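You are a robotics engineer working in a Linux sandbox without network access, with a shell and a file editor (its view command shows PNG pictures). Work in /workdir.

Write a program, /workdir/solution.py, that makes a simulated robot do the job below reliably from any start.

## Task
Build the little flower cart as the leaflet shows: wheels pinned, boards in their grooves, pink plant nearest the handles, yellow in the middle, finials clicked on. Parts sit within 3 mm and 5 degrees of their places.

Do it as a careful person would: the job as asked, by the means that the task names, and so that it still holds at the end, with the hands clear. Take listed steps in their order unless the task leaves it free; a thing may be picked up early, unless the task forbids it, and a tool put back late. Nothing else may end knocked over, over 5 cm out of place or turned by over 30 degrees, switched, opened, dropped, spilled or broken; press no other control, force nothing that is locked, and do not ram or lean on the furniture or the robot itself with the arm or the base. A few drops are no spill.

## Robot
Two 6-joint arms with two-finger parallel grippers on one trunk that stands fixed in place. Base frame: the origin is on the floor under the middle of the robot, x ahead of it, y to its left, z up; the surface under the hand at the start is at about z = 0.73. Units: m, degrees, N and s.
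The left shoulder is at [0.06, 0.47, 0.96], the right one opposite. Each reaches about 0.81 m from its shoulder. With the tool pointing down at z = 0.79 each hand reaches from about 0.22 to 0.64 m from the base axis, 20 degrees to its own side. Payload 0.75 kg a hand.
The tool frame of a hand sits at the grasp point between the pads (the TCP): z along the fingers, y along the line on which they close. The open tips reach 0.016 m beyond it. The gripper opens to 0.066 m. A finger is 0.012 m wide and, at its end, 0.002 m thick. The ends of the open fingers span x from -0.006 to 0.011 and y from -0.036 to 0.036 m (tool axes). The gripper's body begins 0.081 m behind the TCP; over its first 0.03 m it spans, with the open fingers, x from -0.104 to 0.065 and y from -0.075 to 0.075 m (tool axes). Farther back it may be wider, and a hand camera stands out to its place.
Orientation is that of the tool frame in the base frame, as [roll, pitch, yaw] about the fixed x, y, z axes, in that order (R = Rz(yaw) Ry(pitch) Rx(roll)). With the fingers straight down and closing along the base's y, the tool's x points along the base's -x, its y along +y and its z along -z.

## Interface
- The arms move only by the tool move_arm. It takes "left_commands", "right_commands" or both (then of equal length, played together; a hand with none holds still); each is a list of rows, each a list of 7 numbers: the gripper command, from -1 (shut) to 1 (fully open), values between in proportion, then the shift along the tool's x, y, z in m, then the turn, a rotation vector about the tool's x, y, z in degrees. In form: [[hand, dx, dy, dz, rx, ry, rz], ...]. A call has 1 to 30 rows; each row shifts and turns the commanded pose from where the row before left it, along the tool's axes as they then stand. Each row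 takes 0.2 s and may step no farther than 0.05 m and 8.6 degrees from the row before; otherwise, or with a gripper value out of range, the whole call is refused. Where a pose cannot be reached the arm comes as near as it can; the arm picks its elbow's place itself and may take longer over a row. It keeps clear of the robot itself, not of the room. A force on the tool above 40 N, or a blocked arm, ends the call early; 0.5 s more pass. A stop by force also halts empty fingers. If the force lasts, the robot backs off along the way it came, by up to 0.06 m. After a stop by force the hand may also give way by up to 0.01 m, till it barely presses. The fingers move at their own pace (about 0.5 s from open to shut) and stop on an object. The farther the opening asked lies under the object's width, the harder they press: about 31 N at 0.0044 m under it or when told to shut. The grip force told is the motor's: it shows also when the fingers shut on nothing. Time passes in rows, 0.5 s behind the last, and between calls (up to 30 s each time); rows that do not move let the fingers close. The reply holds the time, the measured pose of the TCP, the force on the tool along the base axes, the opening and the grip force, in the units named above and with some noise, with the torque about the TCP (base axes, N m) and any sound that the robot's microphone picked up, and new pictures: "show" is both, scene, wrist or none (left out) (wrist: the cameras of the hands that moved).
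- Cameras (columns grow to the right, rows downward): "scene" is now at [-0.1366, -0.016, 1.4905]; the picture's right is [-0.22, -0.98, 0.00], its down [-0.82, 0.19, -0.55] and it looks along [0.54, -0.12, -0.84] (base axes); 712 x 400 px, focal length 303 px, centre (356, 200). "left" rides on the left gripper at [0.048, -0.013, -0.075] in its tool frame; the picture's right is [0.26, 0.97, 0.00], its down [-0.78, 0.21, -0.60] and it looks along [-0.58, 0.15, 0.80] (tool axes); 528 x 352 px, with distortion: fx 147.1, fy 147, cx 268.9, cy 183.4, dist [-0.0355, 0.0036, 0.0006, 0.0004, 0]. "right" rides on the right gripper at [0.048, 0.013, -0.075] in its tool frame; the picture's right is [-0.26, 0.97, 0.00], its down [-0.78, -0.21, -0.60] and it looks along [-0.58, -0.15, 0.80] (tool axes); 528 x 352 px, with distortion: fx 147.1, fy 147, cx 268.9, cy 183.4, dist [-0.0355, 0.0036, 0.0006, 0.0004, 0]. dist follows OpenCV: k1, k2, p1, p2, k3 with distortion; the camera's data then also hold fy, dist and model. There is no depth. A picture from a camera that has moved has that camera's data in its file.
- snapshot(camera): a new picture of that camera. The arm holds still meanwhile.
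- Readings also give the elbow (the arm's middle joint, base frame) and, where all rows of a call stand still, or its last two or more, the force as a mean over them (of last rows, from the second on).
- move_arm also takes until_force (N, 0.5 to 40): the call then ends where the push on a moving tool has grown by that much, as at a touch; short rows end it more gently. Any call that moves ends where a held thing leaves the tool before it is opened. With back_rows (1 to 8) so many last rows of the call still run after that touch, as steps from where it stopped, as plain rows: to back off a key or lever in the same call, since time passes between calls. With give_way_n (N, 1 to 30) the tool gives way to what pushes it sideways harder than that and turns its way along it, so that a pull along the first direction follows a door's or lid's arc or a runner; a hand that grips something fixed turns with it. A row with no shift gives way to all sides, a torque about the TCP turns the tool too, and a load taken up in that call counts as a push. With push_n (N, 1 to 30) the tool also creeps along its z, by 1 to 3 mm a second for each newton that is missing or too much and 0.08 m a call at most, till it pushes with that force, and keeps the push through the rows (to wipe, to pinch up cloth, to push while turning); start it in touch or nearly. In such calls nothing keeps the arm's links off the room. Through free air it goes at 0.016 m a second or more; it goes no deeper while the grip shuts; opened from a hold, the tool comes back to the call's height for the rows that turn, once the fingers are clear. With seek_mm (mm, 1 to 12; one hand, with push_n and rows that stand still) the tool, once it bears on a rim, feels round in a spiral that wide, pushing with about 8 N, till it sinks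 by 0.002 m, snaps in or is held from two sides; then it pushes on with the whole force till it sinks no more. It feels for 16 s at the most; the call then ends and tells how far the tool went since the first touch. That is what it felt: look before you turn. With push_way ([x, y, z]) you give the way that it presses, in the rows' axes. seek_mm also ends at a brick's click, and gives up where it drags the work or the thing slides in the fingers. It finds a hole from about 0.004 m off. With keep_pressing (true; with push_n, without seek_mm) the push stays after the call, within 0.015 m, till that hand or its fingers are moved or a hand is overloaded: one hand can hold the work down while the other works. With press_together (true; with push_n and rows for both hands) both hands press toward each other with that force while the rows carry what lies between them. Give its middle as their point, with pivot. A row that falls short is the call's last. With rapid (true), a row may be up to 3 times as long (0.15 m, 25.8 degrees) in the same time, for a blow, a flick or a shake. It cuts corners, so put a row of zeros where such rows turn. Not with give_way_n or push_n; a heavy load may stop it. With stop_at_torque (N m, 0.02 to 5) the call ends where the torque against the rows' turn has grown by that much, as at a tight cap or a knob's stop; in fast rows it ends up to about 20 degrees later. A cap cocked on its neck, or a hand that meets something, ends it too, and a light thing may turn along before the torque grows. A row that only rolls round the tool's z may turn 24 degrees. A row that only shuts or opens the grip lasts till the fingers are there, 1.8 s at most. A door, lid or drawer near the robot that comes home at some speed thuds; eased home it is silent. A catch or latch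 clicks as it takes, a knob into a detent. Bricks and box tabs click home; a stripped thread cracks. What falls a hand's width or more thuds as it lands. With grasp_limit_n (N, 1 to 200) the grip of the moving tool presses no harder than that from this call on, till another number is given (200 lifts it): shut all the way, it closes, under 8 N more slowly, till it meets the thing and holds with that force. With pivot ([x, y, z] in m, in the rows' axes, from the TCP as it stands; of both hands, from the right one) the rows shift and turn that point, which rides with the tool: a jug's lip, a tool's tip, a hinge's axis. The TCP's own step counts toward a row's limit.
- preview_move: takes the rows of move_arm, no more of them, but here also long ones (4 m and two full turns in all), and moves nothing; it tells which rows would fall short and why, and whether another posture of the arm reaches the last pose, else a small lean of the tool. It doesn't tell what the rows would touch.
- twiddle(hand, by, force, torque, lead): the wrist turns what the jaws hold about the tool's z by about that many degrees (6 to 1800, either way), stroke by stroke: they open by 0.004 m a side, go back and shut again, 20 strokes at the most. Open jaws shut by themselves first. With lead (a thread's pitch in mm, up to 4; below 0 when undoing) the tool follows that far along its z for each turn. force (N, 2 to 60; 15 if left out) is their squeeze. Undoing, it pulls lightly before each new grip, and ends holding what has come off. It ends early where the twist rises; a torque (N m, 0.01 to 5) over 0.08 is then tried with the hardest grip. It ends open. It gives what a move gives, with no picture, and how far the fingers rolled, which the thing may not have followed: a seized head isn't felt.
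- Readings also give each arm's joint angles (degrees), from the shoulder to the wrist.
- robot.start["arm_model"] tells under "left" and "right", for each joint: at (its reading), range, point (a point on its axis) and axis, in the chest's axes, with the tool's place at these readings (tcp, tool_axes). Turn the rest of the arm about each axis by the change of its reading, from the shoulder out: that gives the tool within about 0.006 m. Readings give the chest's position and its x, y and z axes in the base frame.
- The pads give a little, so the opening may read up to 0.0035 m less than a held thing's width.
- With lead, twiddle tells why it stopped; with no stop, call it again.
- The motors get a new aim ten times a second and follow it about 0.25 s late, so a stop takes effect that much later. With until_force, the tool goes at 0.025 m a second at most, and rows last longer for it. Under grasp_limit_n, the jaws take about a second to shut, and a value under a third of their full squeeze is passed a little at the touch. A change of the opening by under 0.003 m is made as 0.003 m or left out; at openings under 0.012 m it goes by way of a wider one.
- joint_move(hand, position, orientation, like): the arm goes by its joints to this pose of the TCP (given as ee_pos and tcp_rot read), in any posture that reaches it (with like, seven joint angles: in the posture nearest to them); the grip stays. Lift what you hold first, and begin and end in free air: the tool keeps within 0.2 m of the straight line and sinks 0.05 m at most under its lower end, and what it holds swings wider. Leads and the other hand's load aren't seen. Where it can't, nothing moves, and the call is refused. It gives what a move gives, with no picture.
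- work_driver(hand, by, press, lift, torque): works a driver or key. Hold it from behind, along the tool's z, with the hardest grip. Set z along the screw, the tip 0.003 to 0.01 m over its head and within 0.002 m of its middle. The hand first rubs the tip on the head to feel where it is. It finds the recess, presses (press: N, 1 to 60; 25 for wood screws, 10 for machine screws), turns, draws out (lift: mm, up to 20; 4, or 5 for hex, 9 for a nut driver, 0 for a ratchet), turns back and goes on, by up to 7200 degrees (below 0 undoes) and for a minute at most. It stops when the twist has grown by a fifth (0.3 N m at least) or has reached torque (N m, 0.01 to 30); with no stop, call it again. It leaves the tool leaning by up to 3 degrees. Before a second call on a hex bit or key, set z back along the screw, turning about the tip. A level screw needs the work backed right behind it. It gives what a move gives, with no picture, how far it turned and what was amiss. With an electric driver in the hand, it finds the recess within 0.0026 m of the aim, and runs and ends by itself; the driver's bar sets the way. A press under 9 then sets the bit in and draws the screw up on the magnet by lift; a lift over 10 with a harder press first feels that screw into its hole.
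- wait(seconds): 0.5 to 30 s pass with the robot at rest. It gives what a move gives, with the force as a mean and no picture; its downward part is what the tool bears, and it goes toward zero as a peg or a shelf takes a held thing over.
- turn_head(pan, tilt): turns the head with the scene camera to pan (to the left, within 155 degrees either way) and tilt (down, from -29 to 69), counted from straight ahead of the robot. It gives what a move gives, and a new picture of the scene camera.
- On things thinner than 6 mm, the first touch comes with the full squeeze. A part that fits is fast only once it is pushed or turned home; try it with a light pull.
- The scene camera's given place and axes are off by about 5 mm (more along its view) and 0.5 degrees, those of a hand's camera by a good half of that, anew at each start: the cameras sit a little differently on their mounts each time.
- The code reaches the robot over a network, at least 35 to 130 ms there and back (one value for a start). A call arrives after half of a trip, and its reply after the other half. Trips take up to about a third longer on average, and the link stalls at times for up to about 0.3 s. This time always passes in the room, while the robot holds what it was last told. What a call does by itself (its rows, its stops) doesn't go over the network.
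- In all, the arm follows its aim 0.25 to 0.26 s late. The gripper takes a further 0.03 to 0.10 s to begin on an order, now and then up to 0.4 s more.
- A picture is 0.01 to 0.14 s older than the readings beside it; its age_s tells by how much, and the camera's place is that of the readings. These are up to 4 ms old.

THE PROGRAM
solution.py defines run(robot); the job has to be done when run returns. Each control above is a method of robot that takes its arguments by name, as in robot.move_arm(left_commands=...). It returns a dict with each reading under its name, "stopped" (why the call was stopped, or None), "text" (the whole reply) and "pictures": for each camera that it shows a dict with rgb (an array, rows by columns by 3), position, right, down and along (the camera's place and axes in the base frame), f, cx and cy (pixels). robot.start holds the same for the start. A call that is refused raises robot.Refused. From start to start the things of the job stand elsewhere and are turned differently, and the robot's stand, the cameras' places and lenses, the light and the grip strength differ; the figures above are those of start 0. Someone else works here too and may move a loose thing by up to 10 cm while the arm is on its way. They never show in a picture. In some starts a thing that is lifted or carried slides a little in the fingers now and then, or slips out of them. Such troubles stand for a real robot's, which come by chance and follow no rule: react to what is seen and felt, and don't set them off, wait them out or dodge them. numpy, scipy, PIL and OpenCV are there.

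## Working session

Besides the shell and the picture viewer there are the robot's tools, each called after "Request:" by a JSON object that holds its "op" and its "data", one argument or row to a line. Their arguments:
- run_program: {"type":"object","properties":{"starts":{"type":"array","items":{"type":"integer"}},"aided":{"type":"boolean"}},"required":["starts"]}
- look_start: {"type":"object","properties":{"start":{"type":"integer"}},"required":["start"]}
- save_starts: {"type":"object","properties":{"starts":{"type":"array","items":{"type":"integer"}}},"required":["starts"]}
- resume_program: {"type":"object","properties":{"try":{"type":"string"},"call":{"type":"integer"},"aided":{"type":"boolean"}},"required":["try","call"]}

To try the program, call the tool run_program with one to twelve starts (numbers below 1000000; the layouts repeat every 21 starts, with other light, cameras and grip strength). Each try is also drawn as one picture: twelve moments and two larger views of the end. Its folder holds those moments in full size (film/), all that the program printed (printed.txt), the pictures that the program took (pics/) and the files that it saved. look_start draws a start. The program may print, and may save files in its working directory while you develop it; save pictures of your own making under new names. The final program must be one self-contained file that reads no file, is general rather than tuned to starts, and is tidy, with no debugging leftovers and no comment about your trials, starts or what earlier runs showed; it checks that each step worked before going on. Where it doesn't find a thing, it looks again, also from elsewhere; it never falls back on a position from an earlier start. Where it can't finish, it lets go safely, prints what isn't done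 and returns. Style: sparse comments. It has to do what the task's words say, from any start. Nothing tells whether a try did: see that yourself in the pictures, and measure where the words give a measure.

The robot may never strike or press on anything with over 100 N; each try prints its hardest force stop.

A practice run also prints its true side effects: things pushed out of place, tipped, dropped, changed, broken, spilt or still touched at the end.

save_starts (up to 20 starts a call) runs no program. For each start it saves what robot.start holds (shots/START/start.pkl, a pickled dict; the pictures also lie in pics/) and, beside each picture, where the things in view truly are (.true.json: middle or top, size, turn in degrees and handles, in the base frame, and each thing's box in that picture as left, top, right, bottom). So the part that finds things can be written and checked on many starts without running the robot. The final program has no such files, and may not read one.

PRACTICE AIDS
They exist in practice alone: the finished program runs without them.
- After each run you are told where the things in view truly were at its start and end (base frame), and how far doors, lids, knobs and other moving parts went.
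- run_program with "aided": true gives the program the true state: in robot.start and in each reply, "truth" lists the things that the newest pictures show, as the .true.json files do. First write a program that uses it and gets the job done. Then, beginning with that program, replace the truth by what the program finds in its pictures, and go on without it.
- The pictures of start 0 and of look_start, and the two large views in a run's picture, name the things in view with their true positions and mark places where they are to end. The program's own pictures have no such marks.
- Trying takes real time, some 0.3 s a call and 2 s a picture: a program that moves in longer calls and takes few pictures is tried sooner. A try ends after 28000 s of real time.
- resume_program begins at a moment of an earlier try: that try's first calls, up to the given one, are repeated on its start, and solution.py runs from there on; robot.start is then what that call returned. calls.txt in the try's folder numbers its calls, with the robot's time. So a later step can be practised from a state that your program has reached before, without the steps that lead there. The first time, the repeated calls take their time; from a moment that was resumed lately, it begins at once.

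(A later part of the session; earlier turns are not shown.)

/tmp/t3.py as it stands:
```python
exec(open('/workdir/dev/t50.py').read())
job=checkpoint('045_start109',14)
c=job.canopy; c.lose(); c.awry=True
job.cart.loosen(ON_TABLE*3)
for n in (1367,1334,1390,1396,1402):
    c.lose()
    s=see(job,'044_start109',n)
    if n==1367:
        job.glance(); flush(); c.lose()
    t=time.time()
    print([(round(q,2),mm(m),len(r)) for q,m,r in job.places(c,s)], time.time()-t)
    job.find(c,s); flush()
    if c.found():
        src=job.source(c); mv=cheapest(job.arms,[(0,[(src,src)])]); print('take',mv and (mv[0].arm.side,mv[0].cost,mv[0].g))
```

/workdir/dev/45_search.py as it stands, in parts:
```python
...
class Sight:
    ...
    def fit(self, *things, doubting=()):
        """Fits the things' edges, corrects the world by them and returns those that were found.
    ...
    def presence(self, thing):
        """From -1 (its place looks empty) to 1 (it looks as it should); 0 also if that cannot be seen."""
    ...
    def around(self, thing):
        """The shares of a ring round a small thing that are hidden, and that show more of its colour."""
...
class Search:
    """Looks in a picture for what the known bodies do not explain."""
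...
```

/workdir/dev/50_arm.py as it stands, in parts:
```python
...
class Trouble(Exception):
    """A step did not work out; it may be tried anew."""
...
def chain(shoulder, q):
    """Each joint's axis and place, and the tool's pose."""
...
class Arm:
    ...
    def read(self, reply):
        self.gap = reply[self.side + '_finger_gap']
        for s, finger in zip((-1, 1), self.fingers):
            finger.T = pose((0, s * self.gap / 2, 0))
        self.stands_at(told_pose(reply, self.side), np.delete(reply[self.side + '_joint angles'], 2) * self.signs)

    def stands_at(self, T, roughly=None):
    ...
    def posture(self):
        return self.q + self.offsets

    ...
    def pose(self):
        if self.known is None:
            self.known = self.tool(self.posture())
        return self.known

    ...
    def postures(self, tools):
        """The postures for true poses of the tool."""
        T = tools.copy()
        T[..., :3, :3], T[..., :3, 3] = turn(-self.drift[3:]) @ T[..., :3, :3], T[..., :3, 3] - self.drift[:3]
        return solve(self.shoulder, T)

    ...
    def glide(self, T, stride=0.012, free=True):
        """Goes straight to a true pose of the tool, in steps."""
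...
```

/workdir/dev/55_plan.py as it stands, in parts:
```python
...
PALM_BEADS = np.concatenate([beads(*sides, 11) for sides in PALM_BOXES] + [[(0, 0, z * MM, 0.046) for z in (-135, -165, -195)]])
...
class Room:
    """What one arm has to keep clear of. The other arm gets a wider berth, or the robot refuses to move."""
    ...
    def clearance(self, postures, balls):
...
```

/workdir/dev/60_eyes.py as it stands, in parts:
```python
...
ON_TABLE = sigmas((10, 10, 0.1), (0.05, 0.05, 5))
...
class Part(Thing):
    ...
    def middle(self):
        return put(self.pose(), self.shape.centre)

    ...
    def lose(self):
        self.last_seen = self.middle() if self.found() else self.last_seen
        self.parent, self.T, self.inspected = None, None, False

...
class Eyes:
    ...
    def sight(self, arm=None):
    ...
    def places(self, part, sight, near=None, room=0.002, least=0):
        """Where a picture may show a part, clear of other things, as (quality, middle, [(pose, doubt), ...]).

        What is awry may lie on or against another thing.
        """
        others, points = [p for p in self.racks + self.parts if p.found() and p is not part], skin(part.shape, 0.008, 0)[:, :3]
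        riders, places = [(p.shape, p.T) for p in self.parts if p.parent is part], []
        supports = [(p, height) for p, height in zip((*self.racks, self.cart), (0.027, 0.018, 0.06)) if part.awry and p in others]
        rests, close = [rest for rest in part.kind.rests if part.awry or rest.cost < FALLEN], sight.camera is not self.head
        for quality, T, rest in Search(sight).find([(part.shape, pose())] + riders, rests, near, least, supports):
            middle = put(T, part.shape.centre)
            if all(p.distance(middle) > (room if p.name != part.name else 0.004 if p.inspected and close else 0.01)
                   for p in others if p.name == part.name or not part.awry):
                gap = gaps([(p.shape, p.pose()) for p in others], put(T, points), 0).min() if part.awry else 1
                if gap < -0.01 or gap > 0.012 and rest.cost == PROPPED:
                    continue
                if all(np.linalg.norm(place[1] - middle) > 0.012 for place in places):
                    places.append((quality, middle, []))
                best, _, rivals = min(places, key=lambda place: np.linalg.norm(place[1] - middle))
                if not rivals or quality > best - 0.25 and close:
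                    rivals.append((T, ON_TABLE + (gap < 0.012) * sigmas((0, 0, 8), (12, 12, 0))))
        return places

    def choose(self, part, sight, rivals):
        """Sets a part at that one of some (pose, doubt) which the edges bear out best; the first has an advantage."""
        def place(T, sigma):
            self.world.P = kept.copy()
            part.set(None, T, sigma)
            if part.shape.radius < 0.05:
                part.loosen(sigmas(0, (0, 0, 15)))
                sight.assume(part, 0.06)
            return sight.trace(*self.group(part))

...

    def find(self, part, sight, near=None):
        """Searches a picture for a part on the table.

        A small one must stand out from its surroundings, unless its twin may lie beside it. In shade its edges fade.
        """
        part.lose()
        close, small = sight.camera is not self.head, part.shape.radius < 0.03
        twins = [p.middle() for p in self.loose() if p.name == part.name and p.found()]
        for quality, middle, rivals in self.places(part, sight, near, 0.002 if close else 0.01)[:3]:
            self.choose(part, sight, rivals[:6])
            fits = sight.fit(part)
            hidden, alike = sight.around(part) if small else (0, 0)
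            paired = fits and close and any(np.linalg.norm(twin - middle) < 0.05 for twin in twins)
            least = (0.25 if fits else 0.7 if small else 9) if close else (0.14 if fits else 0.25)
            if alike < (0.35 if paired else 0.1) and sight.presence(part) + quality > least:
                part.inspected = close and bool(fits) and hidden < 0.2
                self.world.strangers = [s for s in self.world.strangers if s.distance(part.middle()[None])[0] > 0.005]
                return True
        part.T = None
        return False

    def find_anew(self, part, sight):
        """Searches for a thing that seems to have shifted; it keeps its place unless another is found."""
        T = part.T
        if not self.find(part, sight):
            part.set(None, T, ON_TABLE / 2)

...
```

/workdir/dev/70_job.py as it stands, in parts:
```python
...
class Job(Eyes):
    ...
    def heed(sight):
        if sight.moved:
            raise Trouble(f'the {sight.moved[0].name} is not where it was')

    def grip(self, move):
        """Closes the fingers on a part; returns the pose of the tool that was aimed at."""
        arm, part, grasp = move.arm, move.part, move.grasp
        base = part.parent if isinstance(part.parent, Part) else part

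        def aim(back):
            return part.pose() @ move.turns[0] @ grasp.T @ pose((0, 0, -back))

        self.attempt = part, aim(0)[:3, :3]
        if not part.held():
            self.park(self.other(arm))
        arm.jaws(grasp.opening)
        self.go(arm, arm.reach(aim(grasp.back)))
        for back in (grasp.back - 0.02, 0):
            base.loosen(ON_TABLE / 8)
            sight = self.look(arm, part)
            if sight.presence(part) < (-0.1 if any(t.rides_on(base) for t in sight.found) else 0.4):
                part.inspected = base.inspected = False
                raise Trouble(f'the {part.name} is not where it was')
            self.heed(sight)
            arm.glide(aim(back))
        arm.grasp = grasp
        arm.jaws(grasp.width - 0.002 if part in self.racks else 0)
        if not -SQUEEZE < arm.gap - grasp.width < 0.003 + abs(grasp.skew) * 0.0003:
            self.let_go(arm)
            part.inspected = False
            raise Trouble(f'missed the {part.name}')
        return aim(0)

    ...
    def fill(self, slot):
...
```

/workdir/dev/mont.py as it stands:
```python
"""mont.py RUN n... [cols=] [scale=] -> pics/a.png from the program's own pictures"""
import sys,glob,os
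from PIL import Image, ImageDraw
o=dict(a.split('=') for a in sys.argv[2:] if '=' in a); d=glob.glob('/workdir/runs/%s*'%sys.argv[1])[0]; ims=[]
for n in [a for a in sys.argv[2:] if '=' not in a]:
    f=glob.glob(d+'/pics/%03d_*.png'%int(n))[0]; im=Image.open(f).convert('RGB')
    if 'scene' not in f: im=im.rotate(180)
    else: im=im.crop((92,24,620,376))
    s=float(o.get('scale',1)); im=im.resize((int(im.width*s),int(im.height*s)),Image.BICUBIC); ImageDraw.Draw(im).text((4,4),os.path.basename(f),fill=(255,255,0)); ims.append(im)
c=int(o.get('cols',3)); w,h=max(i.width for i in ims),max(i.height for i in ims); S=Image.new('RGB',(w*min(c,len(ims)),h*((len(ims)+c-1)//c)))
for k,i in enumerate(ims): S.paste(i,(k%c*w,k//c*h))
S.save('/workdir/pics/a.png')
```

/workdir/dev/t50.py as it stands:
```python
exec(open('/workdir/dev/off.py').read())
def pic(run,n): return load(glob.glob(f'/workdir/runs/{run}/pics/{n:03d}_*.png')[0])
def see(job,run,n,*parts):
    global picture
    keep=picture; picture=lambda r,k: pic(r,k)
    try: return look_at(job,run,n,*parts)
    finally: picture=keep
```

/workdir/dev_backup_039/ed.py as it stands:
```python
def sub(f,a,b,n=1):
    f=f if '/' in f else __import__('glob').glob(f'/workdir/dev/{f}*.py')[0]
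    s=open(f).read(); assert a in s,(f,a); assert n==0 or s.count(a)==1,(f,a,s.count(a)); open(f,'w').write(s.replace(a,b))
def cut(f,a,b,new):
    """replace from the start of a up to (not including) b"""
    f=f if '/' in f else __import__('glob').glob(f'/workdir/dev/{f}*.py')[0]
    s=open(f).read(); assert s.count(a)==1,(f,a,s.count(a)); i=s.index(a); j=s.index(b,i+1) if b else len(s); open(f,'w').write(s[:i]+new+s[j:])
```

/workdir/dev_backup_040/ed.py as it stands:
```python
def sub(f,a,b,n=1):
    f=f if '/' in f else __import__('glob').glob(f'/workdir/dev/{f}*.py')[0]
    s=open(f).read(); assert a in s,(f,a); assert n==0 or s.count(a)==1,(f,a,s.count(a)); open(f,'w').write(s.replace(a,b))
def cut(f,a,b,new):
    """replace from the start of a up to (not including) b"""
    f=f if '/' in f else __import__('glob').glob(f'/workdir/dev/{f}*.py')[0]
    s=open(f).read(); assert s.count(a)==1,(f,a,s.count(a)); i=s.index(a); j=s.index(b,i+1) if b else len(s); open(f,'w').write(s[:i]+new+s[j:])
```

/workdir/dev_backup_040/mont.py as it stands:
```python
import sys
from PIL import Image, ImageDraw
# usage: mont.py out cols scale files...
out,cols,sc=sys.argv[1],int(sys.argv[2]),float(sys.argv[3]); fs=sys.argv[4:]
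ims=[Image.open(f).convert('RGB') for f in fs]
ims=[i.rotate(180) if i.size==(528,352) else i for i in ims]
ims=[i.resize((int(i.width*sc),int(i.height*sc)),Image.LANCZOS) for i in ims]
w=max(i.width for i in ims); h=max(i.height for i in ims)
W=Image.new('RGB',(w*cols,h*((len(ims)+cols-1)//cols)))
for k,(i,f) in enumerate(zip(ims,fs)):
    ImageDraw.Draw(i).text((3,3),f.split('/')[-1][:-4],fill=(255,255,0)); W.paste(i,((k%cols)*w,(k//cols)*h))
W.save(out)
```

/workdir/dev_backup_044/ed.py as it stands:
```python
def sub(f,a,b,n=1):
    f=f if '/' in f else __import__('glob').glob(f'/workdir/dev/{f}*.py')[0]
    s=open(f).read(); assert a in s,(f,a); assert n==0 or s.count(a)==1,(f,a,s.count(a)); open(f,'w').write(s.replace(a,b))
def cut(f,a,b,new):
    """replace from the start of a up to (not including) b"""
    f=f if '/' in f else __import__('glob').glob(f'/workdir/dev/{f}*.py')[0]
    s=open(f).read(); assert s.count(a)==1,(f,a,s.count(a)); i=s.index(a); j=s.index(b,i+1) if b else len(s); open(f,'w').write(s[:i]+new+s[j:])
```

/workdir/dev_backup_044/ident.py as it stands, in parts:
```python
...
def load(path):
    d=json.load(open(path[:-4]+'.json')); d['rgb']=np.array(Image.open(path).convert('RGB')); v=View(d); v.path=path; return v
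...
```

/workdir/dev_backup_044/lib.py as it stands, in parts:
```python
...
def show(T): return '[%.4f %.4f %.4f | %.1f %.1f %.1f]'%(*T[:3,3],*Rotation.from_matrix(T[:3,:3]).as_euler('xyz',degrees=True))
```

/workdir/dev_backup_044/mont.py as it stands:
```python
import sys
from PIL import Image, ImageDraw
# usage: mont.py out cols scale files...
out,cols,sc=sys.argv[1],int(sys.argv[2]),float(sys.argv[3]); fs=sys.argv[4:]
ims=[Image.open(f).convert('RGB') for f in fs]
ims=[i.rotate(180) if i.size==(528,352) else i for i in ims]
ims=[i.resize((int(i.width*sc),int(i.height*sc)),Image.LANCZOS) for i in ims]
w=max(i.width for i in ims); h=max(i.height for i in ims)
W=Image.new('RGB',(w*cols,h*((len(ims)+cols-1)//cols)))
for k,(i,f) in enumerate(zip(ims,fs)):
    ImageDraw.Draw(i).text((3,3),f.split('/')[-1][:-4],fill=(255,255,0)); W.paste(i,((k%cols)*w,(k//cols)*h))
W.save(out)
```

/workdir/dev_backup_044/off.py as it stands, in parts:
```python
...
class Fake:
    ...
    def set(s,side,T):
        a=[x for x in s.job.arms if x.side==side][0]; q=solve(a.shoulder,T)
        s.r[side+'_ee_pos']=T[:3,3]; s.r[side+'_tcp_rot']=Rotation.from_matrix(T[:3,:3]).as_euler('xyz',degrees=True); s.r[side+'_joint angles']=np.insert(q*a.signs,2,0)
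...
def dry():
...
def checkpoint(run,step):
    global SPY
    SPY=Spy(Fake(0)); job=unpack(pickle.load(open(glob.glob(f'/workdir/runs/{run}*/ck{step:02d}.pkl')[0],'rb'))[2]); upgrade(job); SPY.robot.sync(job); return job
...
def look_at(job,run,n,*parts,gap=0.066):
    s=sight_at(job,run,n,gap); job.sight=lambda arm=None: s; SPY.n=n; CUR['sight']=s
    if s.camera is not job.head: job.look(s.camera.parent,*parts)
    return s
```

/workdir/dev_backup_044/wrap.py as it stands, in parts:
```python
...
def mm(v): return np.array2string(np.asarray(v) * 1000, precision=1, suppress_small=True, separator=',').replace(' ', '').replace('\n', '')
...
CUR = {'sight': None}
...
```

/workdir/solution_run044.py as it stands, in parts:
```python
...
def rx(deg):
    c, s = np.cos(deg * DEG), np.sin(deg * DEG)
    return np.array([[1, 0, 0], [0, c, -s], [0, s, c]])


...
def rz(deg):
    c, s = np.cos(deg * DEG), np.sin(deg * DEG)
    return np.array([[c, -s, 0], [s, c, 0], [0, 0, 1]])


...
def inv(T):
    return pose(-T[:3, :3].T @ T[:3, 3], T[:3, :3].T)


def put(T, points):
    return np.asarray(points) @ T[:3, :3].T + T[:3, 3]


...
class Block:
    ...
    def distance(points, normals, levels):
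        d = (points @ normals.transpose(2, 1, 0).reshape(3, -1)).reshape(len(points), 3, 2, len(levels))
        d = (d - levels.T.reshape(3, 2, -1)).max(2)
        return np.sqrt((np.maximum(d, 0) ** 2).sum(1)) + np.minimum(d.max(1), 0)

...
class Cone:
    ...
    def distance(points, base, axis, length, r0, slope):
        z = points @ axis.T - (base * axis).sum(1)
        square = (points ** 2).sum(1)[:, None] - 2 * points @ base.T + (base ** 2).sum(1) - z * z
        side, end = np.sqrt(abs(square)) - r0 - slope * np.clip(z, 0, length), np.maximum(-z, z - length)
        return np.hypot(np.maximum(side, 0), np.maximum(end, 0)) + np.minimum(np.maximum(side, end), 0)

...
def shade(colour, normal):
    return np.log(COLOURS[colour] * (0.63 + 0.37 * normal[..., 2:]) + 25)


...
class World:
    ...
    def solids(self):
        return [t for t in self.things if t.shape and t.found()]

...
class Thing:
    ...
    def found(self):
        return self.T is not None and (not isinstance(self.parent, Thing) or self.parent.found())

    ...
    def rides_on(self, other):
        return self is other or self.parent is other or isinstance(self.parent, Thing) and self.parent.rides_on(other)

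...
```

```bash
cd /workdir; cat > /tmp/ed1.py <<'E'
exec(open('/workdir/dev/ed.py').read())
sub('60',"""                if all(np.linalg.norm(place[1] - middle) > 0.012 for place in places):""","""                if all(np.linalg.norm(place[1] - middle) > apart for place in places):""")
sub('60',"""        for quality, T, rest in Search(sight).find([(part.shape, pose())] + riders""","""        apart = 0.05 if close and part is self.canopy else 0.012  # its stripes repeat
        for quality, T, rest in Search(sight).find([(part.shape, pose())] + riders""")
E
python /tmp/ed1.py; python /tmp/t3.py 2>&1 | cut -c1-400 | grep find
cat > /tmp/t4.py <<'E'
exec(open('/workdir/dev/t50.py').read())
job=checkpoint('045_start108',15)
F=[p for p in job.parts if p.name=='finial']
print([ (p.found() and show(p.pose()),p.inspected) for p in F])
E
python /tmp/t4.py; sed -n 480,506p runs/045_start108/log.txt | cut -c1-330;  sed -n 560,586p runs/045_start108/log.txt | cut -c1-420
```

```text
#1367 0s find canopy [543.9 137.7 780.0 | 179.3 0.2 112.7]
#1367 0s find canopy [543.9 137.6 780.0 | 179.3 0.2 112.8]
#1334 0s find canopy [561.3 149.3 774.9 | 144.0 0.0 -67.7]
#1390 0s find canopy [589.1 147.9 779.0 | 180.0 -0.0 98.1]
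#1396 0s find canopy [589.2 144.7 779.0 | 180.0 -0.0 97.8]
#1402 0s find canopy [589.9 144.4 779.0 | 180.0 0.0 97.9]
[('[517.6 -10.1 738.6 | 0.0 81.0 -84.3]', False), ('[499.1 494.0 738.6 | 0.0 81.0 -41.7]', False)]
  @1734 left: !chassi 0.00/0~0.0 !pink 0.00/0~0.0 !yellow 0.00/0~0.0 !purple 0.00/0~0.0 !wheel 0.00/0~0.0 !pole 0.00/0~0.0 !wheel 0.00/0~0.0 !pole 0.00/0~0.0 !side 0.00/0~0.0 !side 0.00/0~0.0 !tail 0.00/0~0.0 ; canopy 0.96/480~0.0 ;
  @1736 right: chassi 0.74/80~0.2 !pink 0.27/29~0.3 yellow 0.54/42~0.2 purple 0.60/59~0.3 !wheel 0.00/0~0.3 pole 0.92/32~0.4 !wheel 0.00/0~0.3 pole 0.99/21~0.4 side 0.90/41~0.3 side 0.72/21~0.3 !tail 0.41/25~0.3 ; canopy 0.98/334~0.4 ;
#1736 2286s touch [[0.3,0.,-4.4],[0.3,0.7,-4.5]] 
  @1744 left: !chassi 0.00/0~0.4 !pink 0.00/0~0.5 !yellow 0.00/0~0.5 !purple 0.00/0~0.5 !wheel 0.00/0~0.5 !pole 0.88/9~0.5 !wheel 0.00/0~0.4 !pole 0.00/0~0.5 !side 0.00/0~0.5 !side 0.00/0~0.5 !tail 0.00/0~0.5 ; canopy 0.96/475~0.1 ;
  @1746 right: {no 0.65>0.65} chassi 0.73/82~0.2 !pink 0.35/29~0.1 !yellow 0.43/42~0.1 purple 0.60/58~0.2 !wheel 0.00/0~0.3 pole 0.89/24~0.3 !wheel 0.00/0~0.1 pole 1.00/15~0.2 side 0.87/41~0.2 side 0.52/17~0.2 tail 0.53/25~0.2 ; canopy 0.95/404~0.2 ;
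#1746 2294s touch [[0.8,-0.,-23.3],[0.8,-0.2,-23.]] 
  @1754 left: f0.99 wheelR 0.99/61~0.3 canopy 0.99/631~0.7 pole 0.95/8~0.7 ; (canopy 0.54)
  @1756 right: f0.98 wheelR 0.97/61~0.6 boardR 0.95/90~1.0 canopy 0.95/415~0.3 chassi 0.77/84~0.4 !pink 0.32/30~0.4 yellow 0.54/42~0.4 purple 0.57/59~0.4 pole 0.87/24~0.4 pole 0.99/15~0.4 side 0.95/43~0.4 side 0.45/15~0.4 tail 0.57/25~0.5 ; (canopy 0.73)
#1759 2318s RELEASED canopy [[0.8,-0.,0.7],[0.8,-0.2,1.]] [0.3 -0.0 153.1 | -0.0 -0.0 -0.0]
#1759 2318s STEP 15 cpu 358
  @1760 scene: (wheel 0.71) (board 0.59) (chassi 0.18) (finial 0.00) (finial 0.00)
#1769 2345s find finial [517.5 -10.1 738.6 | -0.0 81.0 -74.8]
  @1769 right: f0.82 {no 0.50>0.51} wheelR 0.69/83~0.7 !chassi 0.40/116~0.6 pink 0.47/51~0.7 yellow 0.49/64~0.7 purple 0.51/37~0.6 !wheel 0.36/111~0.6 side 0.66/19~0.7 side 0.59/119~0.7 tail 0.60/15~0.7 ; <finial [4.7, 4.7, 1.8, 1.2]> finial 0.74/24~0.2 ; (finial 0.74)
#1776 2367s find finial [496.0 496.0 738.6 | -0.0 81.0 -35.7]
  @1776 left: f0.97 <finial [6.1, 5.9, 0.8, 0.7]> finial 0.80/25~0.4 ; (finial 0.70)
#1776 2367s TAKE finial left cost 1.9 g2 skew 0 [496.0 496.0 738.6 | -0.0 81.0 -35.7] tilt 33 48
  @1781 left: f1.00 {no 0.62>0.64} boardR 0.62/184~1.9 ; finial 0.87/25~1.1 ; (finial 0.70)
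#1792 2384s gap 16.5
#1797 2396s STOP stopped in row 8 (left hand): the held thing left the tool; the commanded pose is now the measured one
#1797 2396s SOUND ['heard: thud']
  @1787 left: f1.00 {no 0.57>0.55} boardR 0.57/168~0.7 ; finial 0.88/25~0.2 ; (finial 0.69)
#1797 2396s RECOVER left arm: stopped in row 8 (left hand): the held thing left the tool; the commanded pose is now the measured one
#1804 2408s TRUTH ball finial [587.,55.,739.] -55.0
#1804 2408s TRUTH ball finial [579.,37.,739.] 56.0
#1804 2408s find finial [572.4 45.1 738.6 | -0.0 81.0 -119.9]
  @1804 scene: (wheel 0.69) (board 0.62) (chassi 0.21) (finial 0.00) finial 0.41/16~2.5 ; (finial 0.53)
  @1805 scene: (wheel 0.69) (board 0.62) (chassi 0.20) (finial 0.00) (finial 0.53)
#1963 2818s RECOVER missed the finial
#1970 2834s TRUTH ball finial [599.,57.,739.] -61.0
#1970 2834s TRUTH ball finial [420.,30.,739.] -37.0
#1970 2834s find finial [591.5 59.6 738.6 | 0.0 81.0 -142.6]
  @1970 scene: (wheel 0.70) (board 0.61) (chassi 0.18) (finial 0.00) (finial -0.78) finial 1.00/16~0.5 ; (finial 0.28)
  @1971 scene: (wheel 0.70) (board 0.62) (chassi 0.18) (finial 0.00) (finial 0.26)
#1976 2849s find finial [592.1 60.2 738.6 | -0.0 81.0 -146.1]
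  @1976 left: f0.99 wheelR 0.92/189~2.0 chassi 0.69/20~1.0 !wheel 0.30/51~1.2 ; <finial [3.9, 4.5, 2.6, 1.6, 1.9, 2.3]> finial 0.71/24~0.3 ; (finial 0.78)
#1976 2849s TAKE finial right cost 3.6 g1 skew 0 [516.9 -9.9 738.6 | -0.0 81.0 -74.7] tilt 27 56
  @1985 right: f0.99 {no 0.61>0.62} wheelR 0.94/159~0.3 chassi 0.45/92~0.6 !wheel 0.34/209~0.5 side 0.94/53~0.6 ; {no 0.00>0.00} !finial 0.00/26~0.0 ; (finial -0.97)
#1985 2877s RECOVER the finial is not where it was
  @1992 scene: (wheel 0.70) (board 0.61) (chassi 0.19) (finial 0.00) (finial 0.29)
  @1993 scene: (wheel 0.70) (board 0.62) (chassi 0.18) (finial 0.00) (finial 0.28)
#1998 2908s find finial False
  @1998 right: f0.90 {no 0.59>0.66} wheelR 0.72/115~0.7 boardR 0.87/47~1.2 !chassi 0.31/99~0.6 side 0.47/38~0.5 ;
#2002 2917s find finial False
  @2002 right: f0.98 wheelR 0.94/152~1.0 boardR 0.94/39~1.2 chassi 0.45/67~0.3 ;
#2006 2930s find finial False
  @2006 scene: (wheel 0.70) (board 0.62) (chassi 0.20) (finial 0.31)
#2007 2930s find finial False
  @2007 scene: (wheel 0.70) (board 0.62) (chassi 0.20) (finial 0.28)
#2012 2946s find finial False
  @2012 right: f0.96 wheelR 0.96/133~0.3 chassi 0.42/32~0.2 !wheel 0.15/58~0.2 ; !finial 0.20/5~0.0 ;
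#2020 2972s find finial False
  @2020 left: f1.00 wheelR 0.99/219~1.1 boardR 1.00/11~1.6 chassi 0.47/117~1.0 !wheel 0.03/49~1.0 side 0.88/17~0.9 ; <finial [0.8, 1.2, 0.9, 0.9]> !finial 0.30/24~0.3 ;
#2024 2980s find finial False
  @2024 left: f0.99 wheelR 0.86/163~0.7 chassi 0.69/22~0.1 !wheel 0.38/68~0.3 ;
```

```bash
cd /workdir; cat > /tmp/t4.py <<'E'
exec(open('/workdir/dev/t50.py').read())
job=checkpoint('045_start108',15)
F=[p for p in job.parts if p.name=='finial']
for n in (1810,1818,1827,1835,1844,1848,1942,1976,1985,1998,2012,2020,2024):
    for p in F: p.lose(); p.awry=True
    s=look_at(job,'045_start108',n); CUR['sight']=None; part=F[0]; P=job.world.P.copy()
    for q,m,r in job.places(part,s)[:3]:
        job.world.P=P.copy(); job.choose(part,s,r[:6]); fits=s.fit(part); h,a=s.around(part); pr=s.presence(part)
        print(n,mm(part.middle()),'q %.2f pres %.2f fits %d hid %.2f alike %.2f'%(q,pr,bool(fits),h,a))
        part.lose()
E
python /tmp/t4.py 2>&1 | grep -v "^#"
```

```text
1810 [572.,39.4,738.7] q 0.68 pres 0.75 fits 1 hid 0.00 alike 0.15
1810 [578.7,57.4,738.7] q 0.58 pres 0.70 fits 1 hid 0.00 alike 0.20
1818 [573.8,39.7,738.7] q 0.62 pres 0.75 fits 1 hid 0.00 alike 0.15
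1818 [580.8,58.3,738.7] q 0.61 pres 0.75 fits 1 hid 0.00 alike 0.22
1827 [580.,57.6,738.7] q 0.66 pres 0.79 fits 1 hid 0.00 alike 0.20
1827 [573.7,39.6,738.7] q 0.55 pres 0.70 fits 1 hid 0.00 alike 0.17
1835 [580.7,58.2,738.7] q 0.62 pres 0.76 fits 1 hid 0.00 alike 0.20
1835 [573.9,39.7,738.7] q 0.61 pres 0.75 fits 1 hid 0.00 alike 0.15
1844 [580.2,57.2,738.7] q 0.64 pres 0.79 fits 1 hid 0.00 alike 0.20
1844 [573.7,39.4,738.7] q 0.57 pres 0.70 fits 1 hid 0.00 alike 0.17
1848 [573.1,38.7,738.7] q 0.57 pres 0.67 fits 1 hid 0.00 alike 0.15
1848 [580.1,57.1,738.7] q 0.34 pres 0.50 fits 1 hid 0.00 alike 0.20
1942 [573.6,41.8,742.1] q 0.42 pres 0.27 fits 0 hid 0.02 alike 0.00
1942 [569.1,36.3,742.1] q 0.16 pres 0.24 fits 1 hid 0.02 alike 0.00
1976 [592.4,59.8,738.7] q 0.76 pres 0.78 fits 1 hid 0.00 alike 0.00
1976 [370.5,-43.6,742.1] q 0.04 pres 0.39 fits 0 hid 0.40 alike 0.00
1976 [383.6,-34.2,742.1] q 0.03 pres 0.41 fits 0 hid 0.27 alike 0.00
1985 [592.9,60.,738.7] q 0.70 pres 0.70 fits 1 hid 0.15 alike 0.00
1985 [416.9,34.6,742.1] q 0.09 pres 0.53 fits 0 hid 0.00 alike 0.00
1985 [382.9,-24.,742.1] q 0.04 pres 0.57 fits 0 hid 0.00 alike 0.00
1998 [592.5,59.9,738.7] q 0.67 pres 0.72 fits 1 hid 0.25 alike 0.00
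1998 [414.7,32.2,742.1] q 0.16 pres 0.50 fits 0 hid 0.42 alike 0.00
2012 [592.9,60.3,738.7] q 0.57 pres 0.59 fits 1 hid 0.17 alike 0.00
2012 [394.3,-57.8,742.1] q 0.02 pres 0.61 fits 0 hid 0.50 alike 0.00
2020 [592.5,59.9,738.7] q 0.64 pres 0.67 fits 1 hid 0.00 alike 0.00
2020 [413.9,32.5,742.1] q 0.08 pres 0.64 fits 0 hid 0.00 alike 0.00
2024 [592.9,59.8,738.7] q 0.40 pres 0.50 fits 1 hid 0.00 alike 0.00
2024 [333.5,-76.4,738.7] q 0.00 pres 0.41 fits 0 hid 0.47 alike 0.02
```

```bash
cd /workdir; cat > /tmp/ed1.py <<'E'
exec(open('/workdir/dev/ed.py').read())
cut('60',"    def find(self, part, sight, near=None):","    def find_anew",'''    def find(self, part, sight, near=None):
        """Searches a picture for a part on the table.

        A small one needs more evidence if it lies beside something like it, or if its edges fade in the shade.
        """
        part.lose()
        close, small = sight.camera is not self.head, part.shape.radius < 0.03
        for quality, _, rivals in self.places(part, sight, near, 0.002 if close else 0.01)[:3]:
            self.choose(part, sight, rivals[:6])
            fits = bool(sight.fit(part))
            hidden, alike = sight.around(part) if small else (0, 0)
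            least = (0.25 if fits else 0.7 if small else np.inf) if close else (0.14 if fits else 0.25)
            if alike < 0.35 and sight.presence(part) + quality > max(least, alike >= 0.1):
                part.inspected = close and fits and hidden < 0.2
                self.world.strangers = [s for s in self.world.strangers if s.distance(part.middle()[None])[0] > 0.005]
                return True
        part.T = None
        return False

''')
E
python /tmp/ed1.py; cat dev/dryall.py dev/mc.py | head -80; cat > /tmp/t5.py <<'E'
exec(open('/workdir/dev/off.py').read())
dry()
import sys
for T in [pose((0.589,0.147,0.779),rz(98)@rx(180)), pose((0.561,0.149,0.7749),rz(-68)@rx(144)), pose((0.52,0.2,0.779),rz(10)@rx(180)), pose((0.3,-0.3,0.779),rz(50)@rx(180)), pose((0.53,0.1,0.7749),rz(100)@rx(144))]:
    job=checkpoint('045_start109',14)
    c=job.canopy; c.set(None,T,ON_TABLE/10); c.awry=True; c.inspected=True
    t=time.time(); print('=====',show(T))
    try: job.fill(job.slots[12])
    except Trouble as e: print('TROUBLE',e)
    print(time.time()-t)
E
python /tmp/t5.py 2>&1 | grep -v "measure\|touch" | cut -c1-200
```

```text
exec(open('/workdir/dev/off.py').read())
import io,warnings; warnings.simplefilter('ignore')
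dry(); V='-v' in sys.argv
for s in [int(a) for a in sys.argv[1:] if a.isdigit()]:
    job=from_truth(s); LOGF=io.StringIO(); t0=time.time(); err=''; cpu=[]
    while True:
        words,step=next(job.undone(),(0,None))
        if not step: break
        t=time.time()
        try: step()
        except Trouble as e: err='FAILED %s: %s'%(words,e); break
        cpu.append(round(time.time()-t))
    L=LOGF.getvalue().split('\n'); takes=[]
    for l in L:
        m=re.search(r'TAKE (.*) (left|right) cost (\S+) g\d+ skew (\S+) .* tilt (\d+) (\d+)',l)
        if m: takes.append('%s:%s%s'%(m[1][:2],m[2][0],m[3]))
        if 'TUG' in l: takes.append(l[l.index('TUG'):])
        m=re.search(r'watch (\d) (\d+)',l)
        if m: takes[-1]+='' if m[1]=='2' else '!'
    print(s,err,'calls',SPY.n,'cpu',max(cpu),' '.join(takes),flush=True)
    if V: print('\n'.join(l for l in L if 'measure' not in l and 'touch' not in l))
"""random layouts, planner only: mc.py seed0 seed1"""
exec(open('/workdir/dev/off.py').read())
import io,warnings; warnings.simplefilter('ignore')
dry(); V='-v' in sys.argv
def scatter(job,rng):
    small=[p for p in job.parts if p.name in('linch pin','finial') or 'plant' in p.name]
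    pins=[p for p in small if p.name=='linch pin']
    for p,y in zip(pins,(-30,30)):
        p.parent=None; p.T=None
    keep=[]
    for p in small: p.parent=None; p.T=None
    for p in small:
        if p.name=='linch pin' and rng.random()<0.35:
            p.set(job.racks[0],pose((0.015,0.03 if p is pins[0] else -0.03,0.027)),sigmas(0.5,0.5)); continue
        lo,hi={'linch pin':((0.36,-0.42),(0.72,-0.08)),'finial':((0.3,-0.12),(0.77,0.54))}.get(p.name,((0.23,-0.46),(0.6,0.04)))
        while True:
            xy=rng.uniform(lo,hi)
            if min(np.linalg.norm(xy-(0.06,y)) for y in (0.47,-0.47))>0.712: continue
            R,z={'linch pin':(ry(90),0.7357),'finial':(ry(81),0.7386)}.get(p.name,(np.eye(3),TABLE))
            T=pose((*xy,z),rz(rng.uniform(0,360))@R)
            bodies=[(t.shape,t.pose()) for t in job.racks+job.parts if t.found()]+[(s,pose()) for s in job.world.strangers]
            pts=put(T,skin(p.shape,0.008,0)[:,:3]); pts=np.r_[pts,pts*(1,1,0)+(0,0,0.78)]
            if gaps(bodies,pts,0).min()>(0.02 if p.name!='linch pin' else 0.018): break
        p.set(None,T,sigmas((1,1,0.1),(0.05,0.05,0.3)))
    for p in small: p.inspected=True
a,b=[int(x) for x in sys.argv[1:3]]
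for seed in range(a,b):
    job=from_truth(seed%20); rng=np.random.default_rng(seed); scatter(job,rng)
    info=' '.join('%s(%.0f,%.0f%s)'%(p.name[:2],*p.pose()[:2,3]*1000,'' if 'plant' in p.name else ',R' if p.parent else ',%.0f'%heading(p.T[:3,2])) for p in job.parts if p.name in('linch pin','finial') or 'plant' in p.name)
    LOGF=io.StringIO(); t0=time.time(); err=''; cpu=[0]; fails=0
    while fails<3:
        words,step=next(job.undone(),(0,None))
        if not step: break
        t=time.time()
        try: step()
        except Trouble as e:
            err+='TROUBLE %s: %s; '%(words,e); fails+=1
            try: job.recover()
            except Trouble as e: err+='(recover: %s) '%e
        cpu.append(round(time.time()-t))
    L=LOGF.getvalue().split('\n'); takes=[]
    for l in L:
        m=re.search(r'TAKE (.*) (left|right) cost (\S+) g\d+ skew (\S+) .* tilt (\d+) (\d+)',l)
        if m: takes.append('%s:%s%s'%(m[1][:2],m[2][0],m[3]))
        if 'TUG' in l: takes.append(l[l.index('TUG'):])
    print(seed,'FAILED' if fails>=3 else 'ok',err,'calls',SPY.n,'cpu',max(cpu),'%.0f'%(time.time()-t0),'\n   ',info,'\n   ',' '.join(takes),flush=True)
    if V: print('\n'.join(l for l in L if 'measure' not in l and 'touch' not in l))
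===== [589.0 147.0 779.0 | 180.0 0.0 98.0]
#0 0s STEP 14 cpu 0
#0 0s TAKE canopy left cost 6.1 g326 skew 0 [589.0 147.0 779.0 | 180.0 0.0 98.0] tilt 30 30
#17 27s gap 2.0
#26 42s TAKE canopy right cost 2.5 g42 skew 0 [326.0 -5.0 1015.0 | 180.0 80.0 90.0] tilt 58 42
#39 57s gap 18.0
#58 96s watch 2 161
#96 129s RELEASED canopy [[-0.,-0.,0.4],[-0.,-0.,0.4]] [0.0 0.0 153.0 | 0.0 0.0 180.0]
7.6482932567596436
===== [561.0 149.0 774.9 | 144.0 0.0 -68.0]
#0 0s TAKE canopy left cost 6.9 g326 skew 0 [561.0 149.0 774.9 | 144.0 0.0 -68.0] tilt 46 46
#18 29s gap 2.0
#27 43s TAKE canopy right cost 2.5 g42 skew 0 [326.0 -5.0 1015.0 | 180.0 80.0 90.0] tilt 58 42
#40 58s gap 18.0
#59 97s watch 2 161
#97 129s RELEASED canopy [[-0.,-0.,0.4],[-0.,-0.,0.4]] [0.0 0.0 153.0 | 0.0 0.0 180.0]
8.738446474075317
===== [520.0 200.0 779.0 | 180.0 0.0 10.0]
#0 0s TAKE canopy left cost 6.1 g326 skew 0 [520.0 200.0 779.0 | 180.0 0.0 10.0] tilt 30 30
#17 28s gap 2.0
#26 42s TAKE canopy right cost 2.5 g42 skew 0 [326.0 -5.0 1015.0 | 180.0 80.0 90.0] tilt 58 42
#39 57s gap 18.0
#58 96s watch 2 161
#96 129s RELEASED canopy [[-0.,-0.,0.4],[-0.,-0.,0.4]] [0.0 0.0 153.0 | 0.0 0.0 180.0]
6.613579034805298
===== [300.0 -300.0 779.0 | 180.0 0.0 50.0]
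#0 0s TAKE canopy right cost 6.1 g325 skew 0 [300.0 -300.0 779.0 | 180.0 0.0 50.0] tilt 30 30
#14 13s gap 2.0
#23 27s TAKE canopy left cost 2.5 g42 skew 0 [325.9 0.7 1009.7 | -179.8 -80.0 89.9] tilt 58 42
#36 42s gap 18.0
#56 81s watch 2 185
#95 114s RELEASED canopy [[0.,0.,0.4],[0.,0.,0.4]] [0.0 0.0 153.0 | 0.0 0.0 0.0]
6.881275415420532
===== [530.0 100.0 774.9 | 144.0 0.0 100.0]
#0 0s TUG canopy [86.6,-50.]
#0 0s TAKE canopy left cost 10.9 g327 skew 0 [530.0 100.0 774.9 | 144.0 0.0 100.0] tilt 53 53
#17 28s gap 2.0
#51 74s TAKE canopy left cost 8.0 g330 skew 0 [616.6 50.0 774.9 | 144.0 0.0 100.0] tilt 46 46
#67 104s gap 2.0
#75 116s TAKE canopy right cost 2.5 g42 skew 0 [434.0 -5.0 1015.0 | 180.0 80.0 90.0] tilt 58 42
#88 131s gap 18.0
#106 170s watch 2 161
#144 202s RELEASED canopy [[-0.,-0.,0.4],[-0.,-0.,0.4]] [0.0 0.0 153.0 | 0.0 0.0 180.0]
11.504181623458862
```

```bash
cd /workdir; cat dev/build.py; sed -n 150,190p dev/wrap.py; cat runs/044_start109/printed.txt; ls runs/044_start109/pics | awk -F_ '$1>1230 && $1<1340' | sort -n | tr '\n' ' '; sed -n '1290,1330p' runs/044_start109/calls.txt | tr '\n' ';'; cat /tmp/hook.py
```

```text
"""build.py [final] [last=N] [resume=RUN:STEP] [verbose=1] [hook=file] [states=1]"""
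import sys,glob,pickle,base64,zlib
o=dict(a.split('=') if '=' in a else (a,1) for a in sys.argv[1:])
src=''.join(open(f).read() for f in sorted(glob.glob('/workdir/dev/[0-9][0-9]_*.py')))
if 'final' not in o:
    src+=open('/workdir/dev/wrap.py').read()+'\nLAST=%s; VERBOSE=%s; SAVE_STATES=%s; RESUME=HOOK=None\n'%(o.get('last',99),o.get('verbose',0),o.get('states',0))
    if 'resume' in o:
        r,s=o['resume'].split(':'); f=glob.glob(f'/workdir/runs/{r}*/ck{int(s):02d}.pkl')[0]; b=open(f,'rb').read()
        print(f,'call',pickle.loads(b)[0]); src+='import base64,zlib\nRESUME=pickle.loads(zlib.decompress(base64.b64decode(%r)))\n'%base64.b64encode(zlib.compress(b))
    if 'hook' in o: src+=open(o['hook']).read()
compile(src,'solution.py','exec'); open('/workdir/solution.py','w').write(src)
    if isinstance(action, functools.partial): return 2 + job.slots.index(action.args[0])
    return {'survey': 0, 'bring_cart': 1, 'click_finials': 17, 'put_rack_back': 18, 'check': 18}[action.__name__]
DONE = set()
def on_step(job, *a):
    i = step_index(job); flush()
    if i not in DONE:
        DONE.add(i); note('STEP', i, 'cpu %.0f' % (time.process_time() - T0))
        try:
            if SAVE_CK: b = pickle.dumps((SPY.n, i, pack(job))); open('ck%02d.pkl' % i, 'wb').write(b)
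        except Exception as e: note('CKFAIL', repr(e))
    if i > LAST: raise Enough()
SAVE_CK = True
for name in ('survey', 'bring_cart', 'fill', 'click_finials', 'put_rack_back', 'check'): before(Job, name, on_step)
def guarded(name):
    f = getattr(Job, name)
    @functools.wraps(f)
    def g(*a, **k):
        try: return f(*a, **k)
        except Exception as e:
            if not isinstance(e, Trouble): flush(); note('EXC', traceback.format_exc()); LASTT[0] = repr(e)
            raise
    setattr(Job, name, g)
for name in ('survey', 'bring_cart', 'fill', 'click_finials', 'put_rack_back', 'check', 'recover'): guarded(name)
traced(Eyes, 'sits', lambda r, s, p, *a: (flush(), note('SITS', p.name, r)))
real_run = run
def run(robot):
    global SPY, LOGF, Job
    LOGF = open('log.txt', 'w'); SPY = Spy(robot, RESUME[0] if RESUME else 0)
    if RESUME:
        job = unpack(RESUME[2]); upgrade(job)
        if HOOK: HOOK(job)
    else: job = Job(SPY)
    JOB[0] = job; Job = lambda robot: job
    try:
        real_run(SPY); flush(); note('END', step_index(job), [(s.name[:4], mm(offset(s.T, inv(job.cart.pose()) @ s.part.pose())[:3])) for s in job.slots if s.filled() and job.cart.found()])
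    except Enough: print('ended at step', step_index(job))
    except Exception:
        flush(); note(traceback.format_exc()); print('failed', traceback.format_exc()[-200:])
    pickle.dump(TRUTH, open('truth.pkl', 'wb'))
Trouble with fitting a canopy: the cart is not where it was
Trouble with fitting a canopy: left arm: stopped in row 12 (left hand): the held thing left the tool; the commanded pose is now the measured one
Trouble with fitting a canopy: left arm: it found no way there; nothing moved
Trouble with fitting a canopy: left arm: stopped (left hand): the arm was blocked (forearm on something outside); the commanded pose is now the measured one
Trouble with fitting a canopy: the canopy is not where it was
Trouble with fitting a canopy: the canopy is not to be seen
Not done: fitting a canopy, fitting a finial, fitting a finial, clicking the finials on, the last check
1232_scene.json 1232_scene.png 1233_scene.json 1233_scene.png 1238_right.json 1238_right.png 1257_scene.json 1257_scene.png 1258_scene.json 1258_scene.png 1259_scene.json 1259_scene.png 1264_left.json 1264_left.png 1268_scene.json 1268_scene.png 1273_left.json 1273_left.png 1277_left.json 1277_left.png 1281_left.json 1281_left.png 1289_right.json 1289_right.png 1299_left.json 1299_left.png 1304_left.json 1304_left.png 1309_left.json 1309_left.png 1317_right.json 1317_right.png 1321_right.json 1321_right.png 1329_left.json 1329_left.png 1334_left.json 1334_left.png 1339_left.json 1339_left.png 1290 1751.0 s snapshot;1291 1752.4 s joint_move;1292 1753.3 s joint_move;1293 1754.2 s joint_move;1294 1755.1 s joint_move;1295 1755.9 s joint_move;1296 1757.1 s joint_move;1297 1758.7 s wait;1298 1759.5 s joint_move;1299 1760.3 s joint_move;1300 1761.2 s joint_move;1301 1762.0 s joint_move;1302 1763.5 s wait;1303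 1770.3 s move_arm;1304 1774.8 s move_arm;1305 1775.6 s joint_move;1306 1777.0 s move_arm;1307 1777.1 s snapshot;1308 1780.1 s snapshot;1309 1787.3 s move_arm;1310 1791.5 s move_arm;1311 1792.3 s joint_move;1312 1793.4 s wait;1313 1793.5 s snapshot;1314 1809.8 s move_arm;1315 1813.5 s move_arm;1316 1814.3 s joint_move;1317 1815.4 s wait;1318 1815.4 s snapshot;1319 1816.9 s joint_move;1320 1817.7 s joint_move;1321 1818.5 s joint_move;1322 1819.6 s wait;1323 1819.7 s snapshot;1324 1823.2 s wait;1325 1824.8 s wait;1326 1831.5 s move_arm;1327 1835.3 s move_arm;1328 1836.1 s joint_move;1329 1837.5 s move_arm;1330 1837.6 s snapshot;
def HOOK(job):
    L, R = job.arms
    out = []
    job.go(R, R.reach(pose((0.40, -0.10, 0.93), ry(180))))
    for T in (pose((0.40, 0.2, 0.97), rz(-90) @ ry(180)), pose((0.40, 0.16, 1.04), rz(-90) @ ry(155))):
        job.go(L, L.reach(T))
        for yaw, tilt in ((0, 0), (-45, 0), (-90, 0), (-135, 0), (180, 0), (90, 0), (45, 0)):
            q = R.reach(pose((0.40, -0.10, 0.93), rz(yaw) @ ry(180 + tilt)))
            if q is None: continue
            job.go(R, q)
            s = job.look(L)
            out.append((SPY.n, L.camera.pose(), R.pose(), R.posture()))
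    pickle.dump(out, open('hand.pkl', 'wb'))
    raise SystemExit
```

```bash
cd /workdir; ls runs/044_start109/; ls runs/044_start109/pics/*.png | xargs -n1 basename | awk -F_ '$1>1295 && $1<1405' | sort -n | tr '\n' ' '; echo; sed -n '1330,1392p' runs/044_start109/calls.txt | tr '\n' ';'; cat > /tmp/t6.py <<'E'
exec(open('/workdir/dev/t50.py').read())
job=checkpoint('045_start109',14)
print(show(job.cart.pose()))
for f in sorted(glob.glob('/workdir/runs/044_start109/pics/*_[lr]*.png'),key=lambda f:int(os.path.basename(f).split('_')[0])):
    n=int(os.path.basename(f).split('_')[0])
    if 1295<n<1405:
        v=load(f); a=job.arms['right' in f]; a.stands_at(v.told@inv(a.mount)); q=a.posture()
        _,pl,T=chain(a.shoulder,q); pts=np.linspace(pl[2],pl[3],20)
        d=min(t.shape.distance(put(inv(t.pose()),pts)).min() for t in job.world.solids() if t.rides_on(job.cart))
        print(n,a.side,np.round(q),show(T),'elbow',mm(pl[2]),'wrist',mm(pl[3]),'d %.0f'%(d*1000))
E
python /tmp/t6.py
```

```text
calls.txt
film
film.png
pics
printed.txt
solution.py
1299_left.png 1304_left.png 1309_left.png 1317_right.png 1321_right.png 1329_left.png 1334_left.png 1339_left.png 1350_left.png 1367_scene.png 1368_scene.png 1373_left.png 1378_left.png 1383_left.png 1390_scene.png 1391_scene.png 1396_left.png 1402_left.png 
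1330 1837.6 s snapshot;1331 1838.7 s snapshot;1332 1845.8 s move_arm;1333 1849.1 s move_arm;1334 1849.9 s joint_move;1335 1851.0 s wait;1336 1851.1 s snapshot;1337 1861.7 s move_arm;1338 1863.9 s move_arm;1339 1864.7 s joint_move;1340 1865.6 s joint_move;1341 1866.6 s wait;1342 1866.7 s snapshot;1343 1876.6 s move_arm;1344 1880.5 s move_arm;1345 1881.3 s joint_move;1346 1881.4 s snapshot;1347 1889.3 s move_arm;1348 1892.5 s move_arm;1349 1893.3 s joint_move;1350 1894.3 s wait;1351 1894.4 s snapshot;1352 1904.5 s move_arm;1353 1906.3 s move_arm;1354 1907.0 s joint_move;1355 1908.0 s joint_move;1356 1909.0 s wait;1357 1909.1 s snapshot;1358 1918.6 s move_arm;1359 1921.6 s move_arm;1360 1922.4 s joint_move;1361 1922.4 s snapshot;1362 1930.5 s move_arm;1363 1933.6 s move_arm;1364 1934.5 s joint_move;1365 1935.5 s wait;1366 1935.6 s snapshot;1367 1941.6 s move_arm;1368 1942.5 s joint_move;1369 1943.5 s wait;1370 1943.6 s snapshot;1371 1953.2 s move_arm;1372 1954.1 s joint_move;1373 1955.2 s wait;1374 1955.2 s snapshot;1375 1964.0 s move_arm;1376 1964.9 s joint_move;1377 1966.0 s wait;1378 1966.0 s snapshot;1379 1975.7 s move_arm;1380 1976.5 s joint_move;1381 1977.6 s wait;1382 1977.6 s snapshot;1383 1987.3 s move_arm;1384 1989.2 s move_arm;1385 1990.0 s joint_move;1386 1990.9 s joint_move;1387 1991.9 s wait;1388 1992.1 s snapshot;1389 1999.6 s move_arm;1390 2000.4 s joint_move;1391 2001.2 s joint_move;1392 2002.3 s wait;[350.5 4.1 730.0 | 0.0 0.0 -90.3]
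1299 left [-72.  38.  76.  14.  64. 100.] [262.3 -4.9 840.0 | -178.4 -13.0 2.0] elbow [132.5,247.9,1157.5] wrist [217.5,-12.2,1034.5] d 186
1304 left [-37.  42.  73.   0.  77.  -7.] [443.3 186.8 821.1 | 178.3 -11.5 150.2] elbow [256.6,324.,1143.4] wrist [474.9,161.8,1016.7] d 149
1309 left [ -49.   16.  116.   -7.   51. -103.] [275.6 189.7 831.7 | 175.5 -4.1 -121.3] elbow [151.7,362.9,1231.5] wrist [296.4,193.8,1030.2] d 132
1317 right [31. 63. 42. 25. 40. 91.] [631.6 -55.8 819.8 | 146.4 -25.2 113.4] elbow [310.7,-316.5,1044.8] wrist [558.6,-164.8,970.3] d 172
1321 right [ 33.  42.  67.   5.  74. -93.] [484.9 -175.0 848.7 | 177.1 5.1 -55.7] elbow [264.8,-337.8,1144.9] wrist [503.1,-183.9,1047.3] d 197
1329 left [-13.  61.  43. -54.  58. -96.] [675.5 190.8 856.5 | -179.0 -52.4 -74.3] elbow [345.1,405.9,1050.7] wrist [629.1,342.,978.3] d 296
1334 left [-30.  43.  64.  -3.  71.   9.] [527.1 192.1 851.7 | -177.2 2.6 142.2] elbow [276.2,347.1,1138.2] wrist [525.8,205.3,1051.] d 215
1339 left [-36.  42.  79.   5.  40.  31.] [527.4 146.8 801.1 | 165.8 13.9 107.7] elbow [258.3,326.8,1143.8] wrist [466.6,176.3,989.1] d 138
1350 left [-47.  44.  93.  81.  35. -41.] [518.3 139.2 779.8 | 132.3 10.4 101.3] elbow [231.,283.9,1132.4] wrist [368.7,134.,912.] d 22
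1373 left [-57.  41.  53.   1.  84.  21.] [358.8 13.3 923.9 | 179.0 0.9 102.2] elbow [191.8,266.6,1146.7] wrist [354.5,15.6,1123.5] d 195
1378 left [-49.  47.  79.  50.  53. -13.] [505.0 143.5 787.3 | 140.0 -1.6 113.1] elbow [231.,271.9,1118.5] wrist [388.8,89.2,940.3] d 28
1383 left [-46.  49.  81.  54.  45. -12.] [527.0 155.8 768.0 | 140.3 -0.5 108.0] elbow [244.9,280.3,1113.1] wrist [406.,115.,921.6] d 40
1396 left [-23.  51.  45. -14.  78. -93.] [583.5 193.9 879.5 | -174.9 -14.1 -108.6] elbow [308.1,363.4,1103.8] wrist [582.2,245.5,1072.4] d 258
1402 left [-29.  53.  38.   2.  74. 153.] [610.4 167.5 892.5 | 174.6 -14.1 -2.3] elbow [301.1,334.9,1091.1] wrist [562.8,188.2,1085.4] d 224
```

```bash
cd /workdir; cat > /tmp/ed1.py <<'E'
exec(open('/workdir/dev/ed.py').read())
sub('70',"""            self.heed(sight)
            arm.glide(aim(back))
""","""            self.heed(sight)
            if Room(arm, [part], (), True).clearance([arm.postures(aim(0))], PALM_BEADS) < -0.008:
                raise Trouble(f'the hand has no room at the {part.name}')
            arm.glide(aim(back))
""")
E
python /tmp/ed1.py; sed -n '1165,1202p' runs/044_start109/calls.txt | tr '\n' ';'; python dev/mont.py 044_start109 1232 1238 1257 1264 1273 1277 cols=3
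```

```text
1165 1445.2 s joint_move;1166 1446.0 s joint_move;1167 1446.8 s joint_move;1168 1447.6 s joint_move;1169 1448.4 s joint_move;1170 1449.2 s joint_move;1171 1450.8 s wait;1172 1452.3 s wait;1173 1459.0 s move_arm;1174 1462.2 s move_arm;1175 1463.0 s joint_move;1176 1469.8 s move_arm;1177 1473.6 s move_arm;1178 1474.4 s joint_move;1179 1474.5 s snapshot;1180 1475.0 s snapshot;1181 1482.2 s move_arm;1182 1487.4 s move_arm;1183 1488.2 s joint_move;1184 1489.3 s wait;1185 1489.3 s snapshot;1186 1497.6 s move_arm;1187 1500.8 s move_arm;1188 1502.3 s wait;1189 1504.0 s wait;1190 1505.8 s wait;1191 1507.5 s wait;1192 1514.2 s move_arm;1193 1516.6 s move_arm;1194 1517.4 s joint_move;1195 1519.0 s move_arm;1196 1525.8 s move_arm;1197 1530.9 s move_arm;1198 1531.7 s joint_move;1199 1531.8 s snapshot;1200 1532.7 s snapshot;1201 1533.3 s snapshot;1202 1541.3 s move_arm;
```

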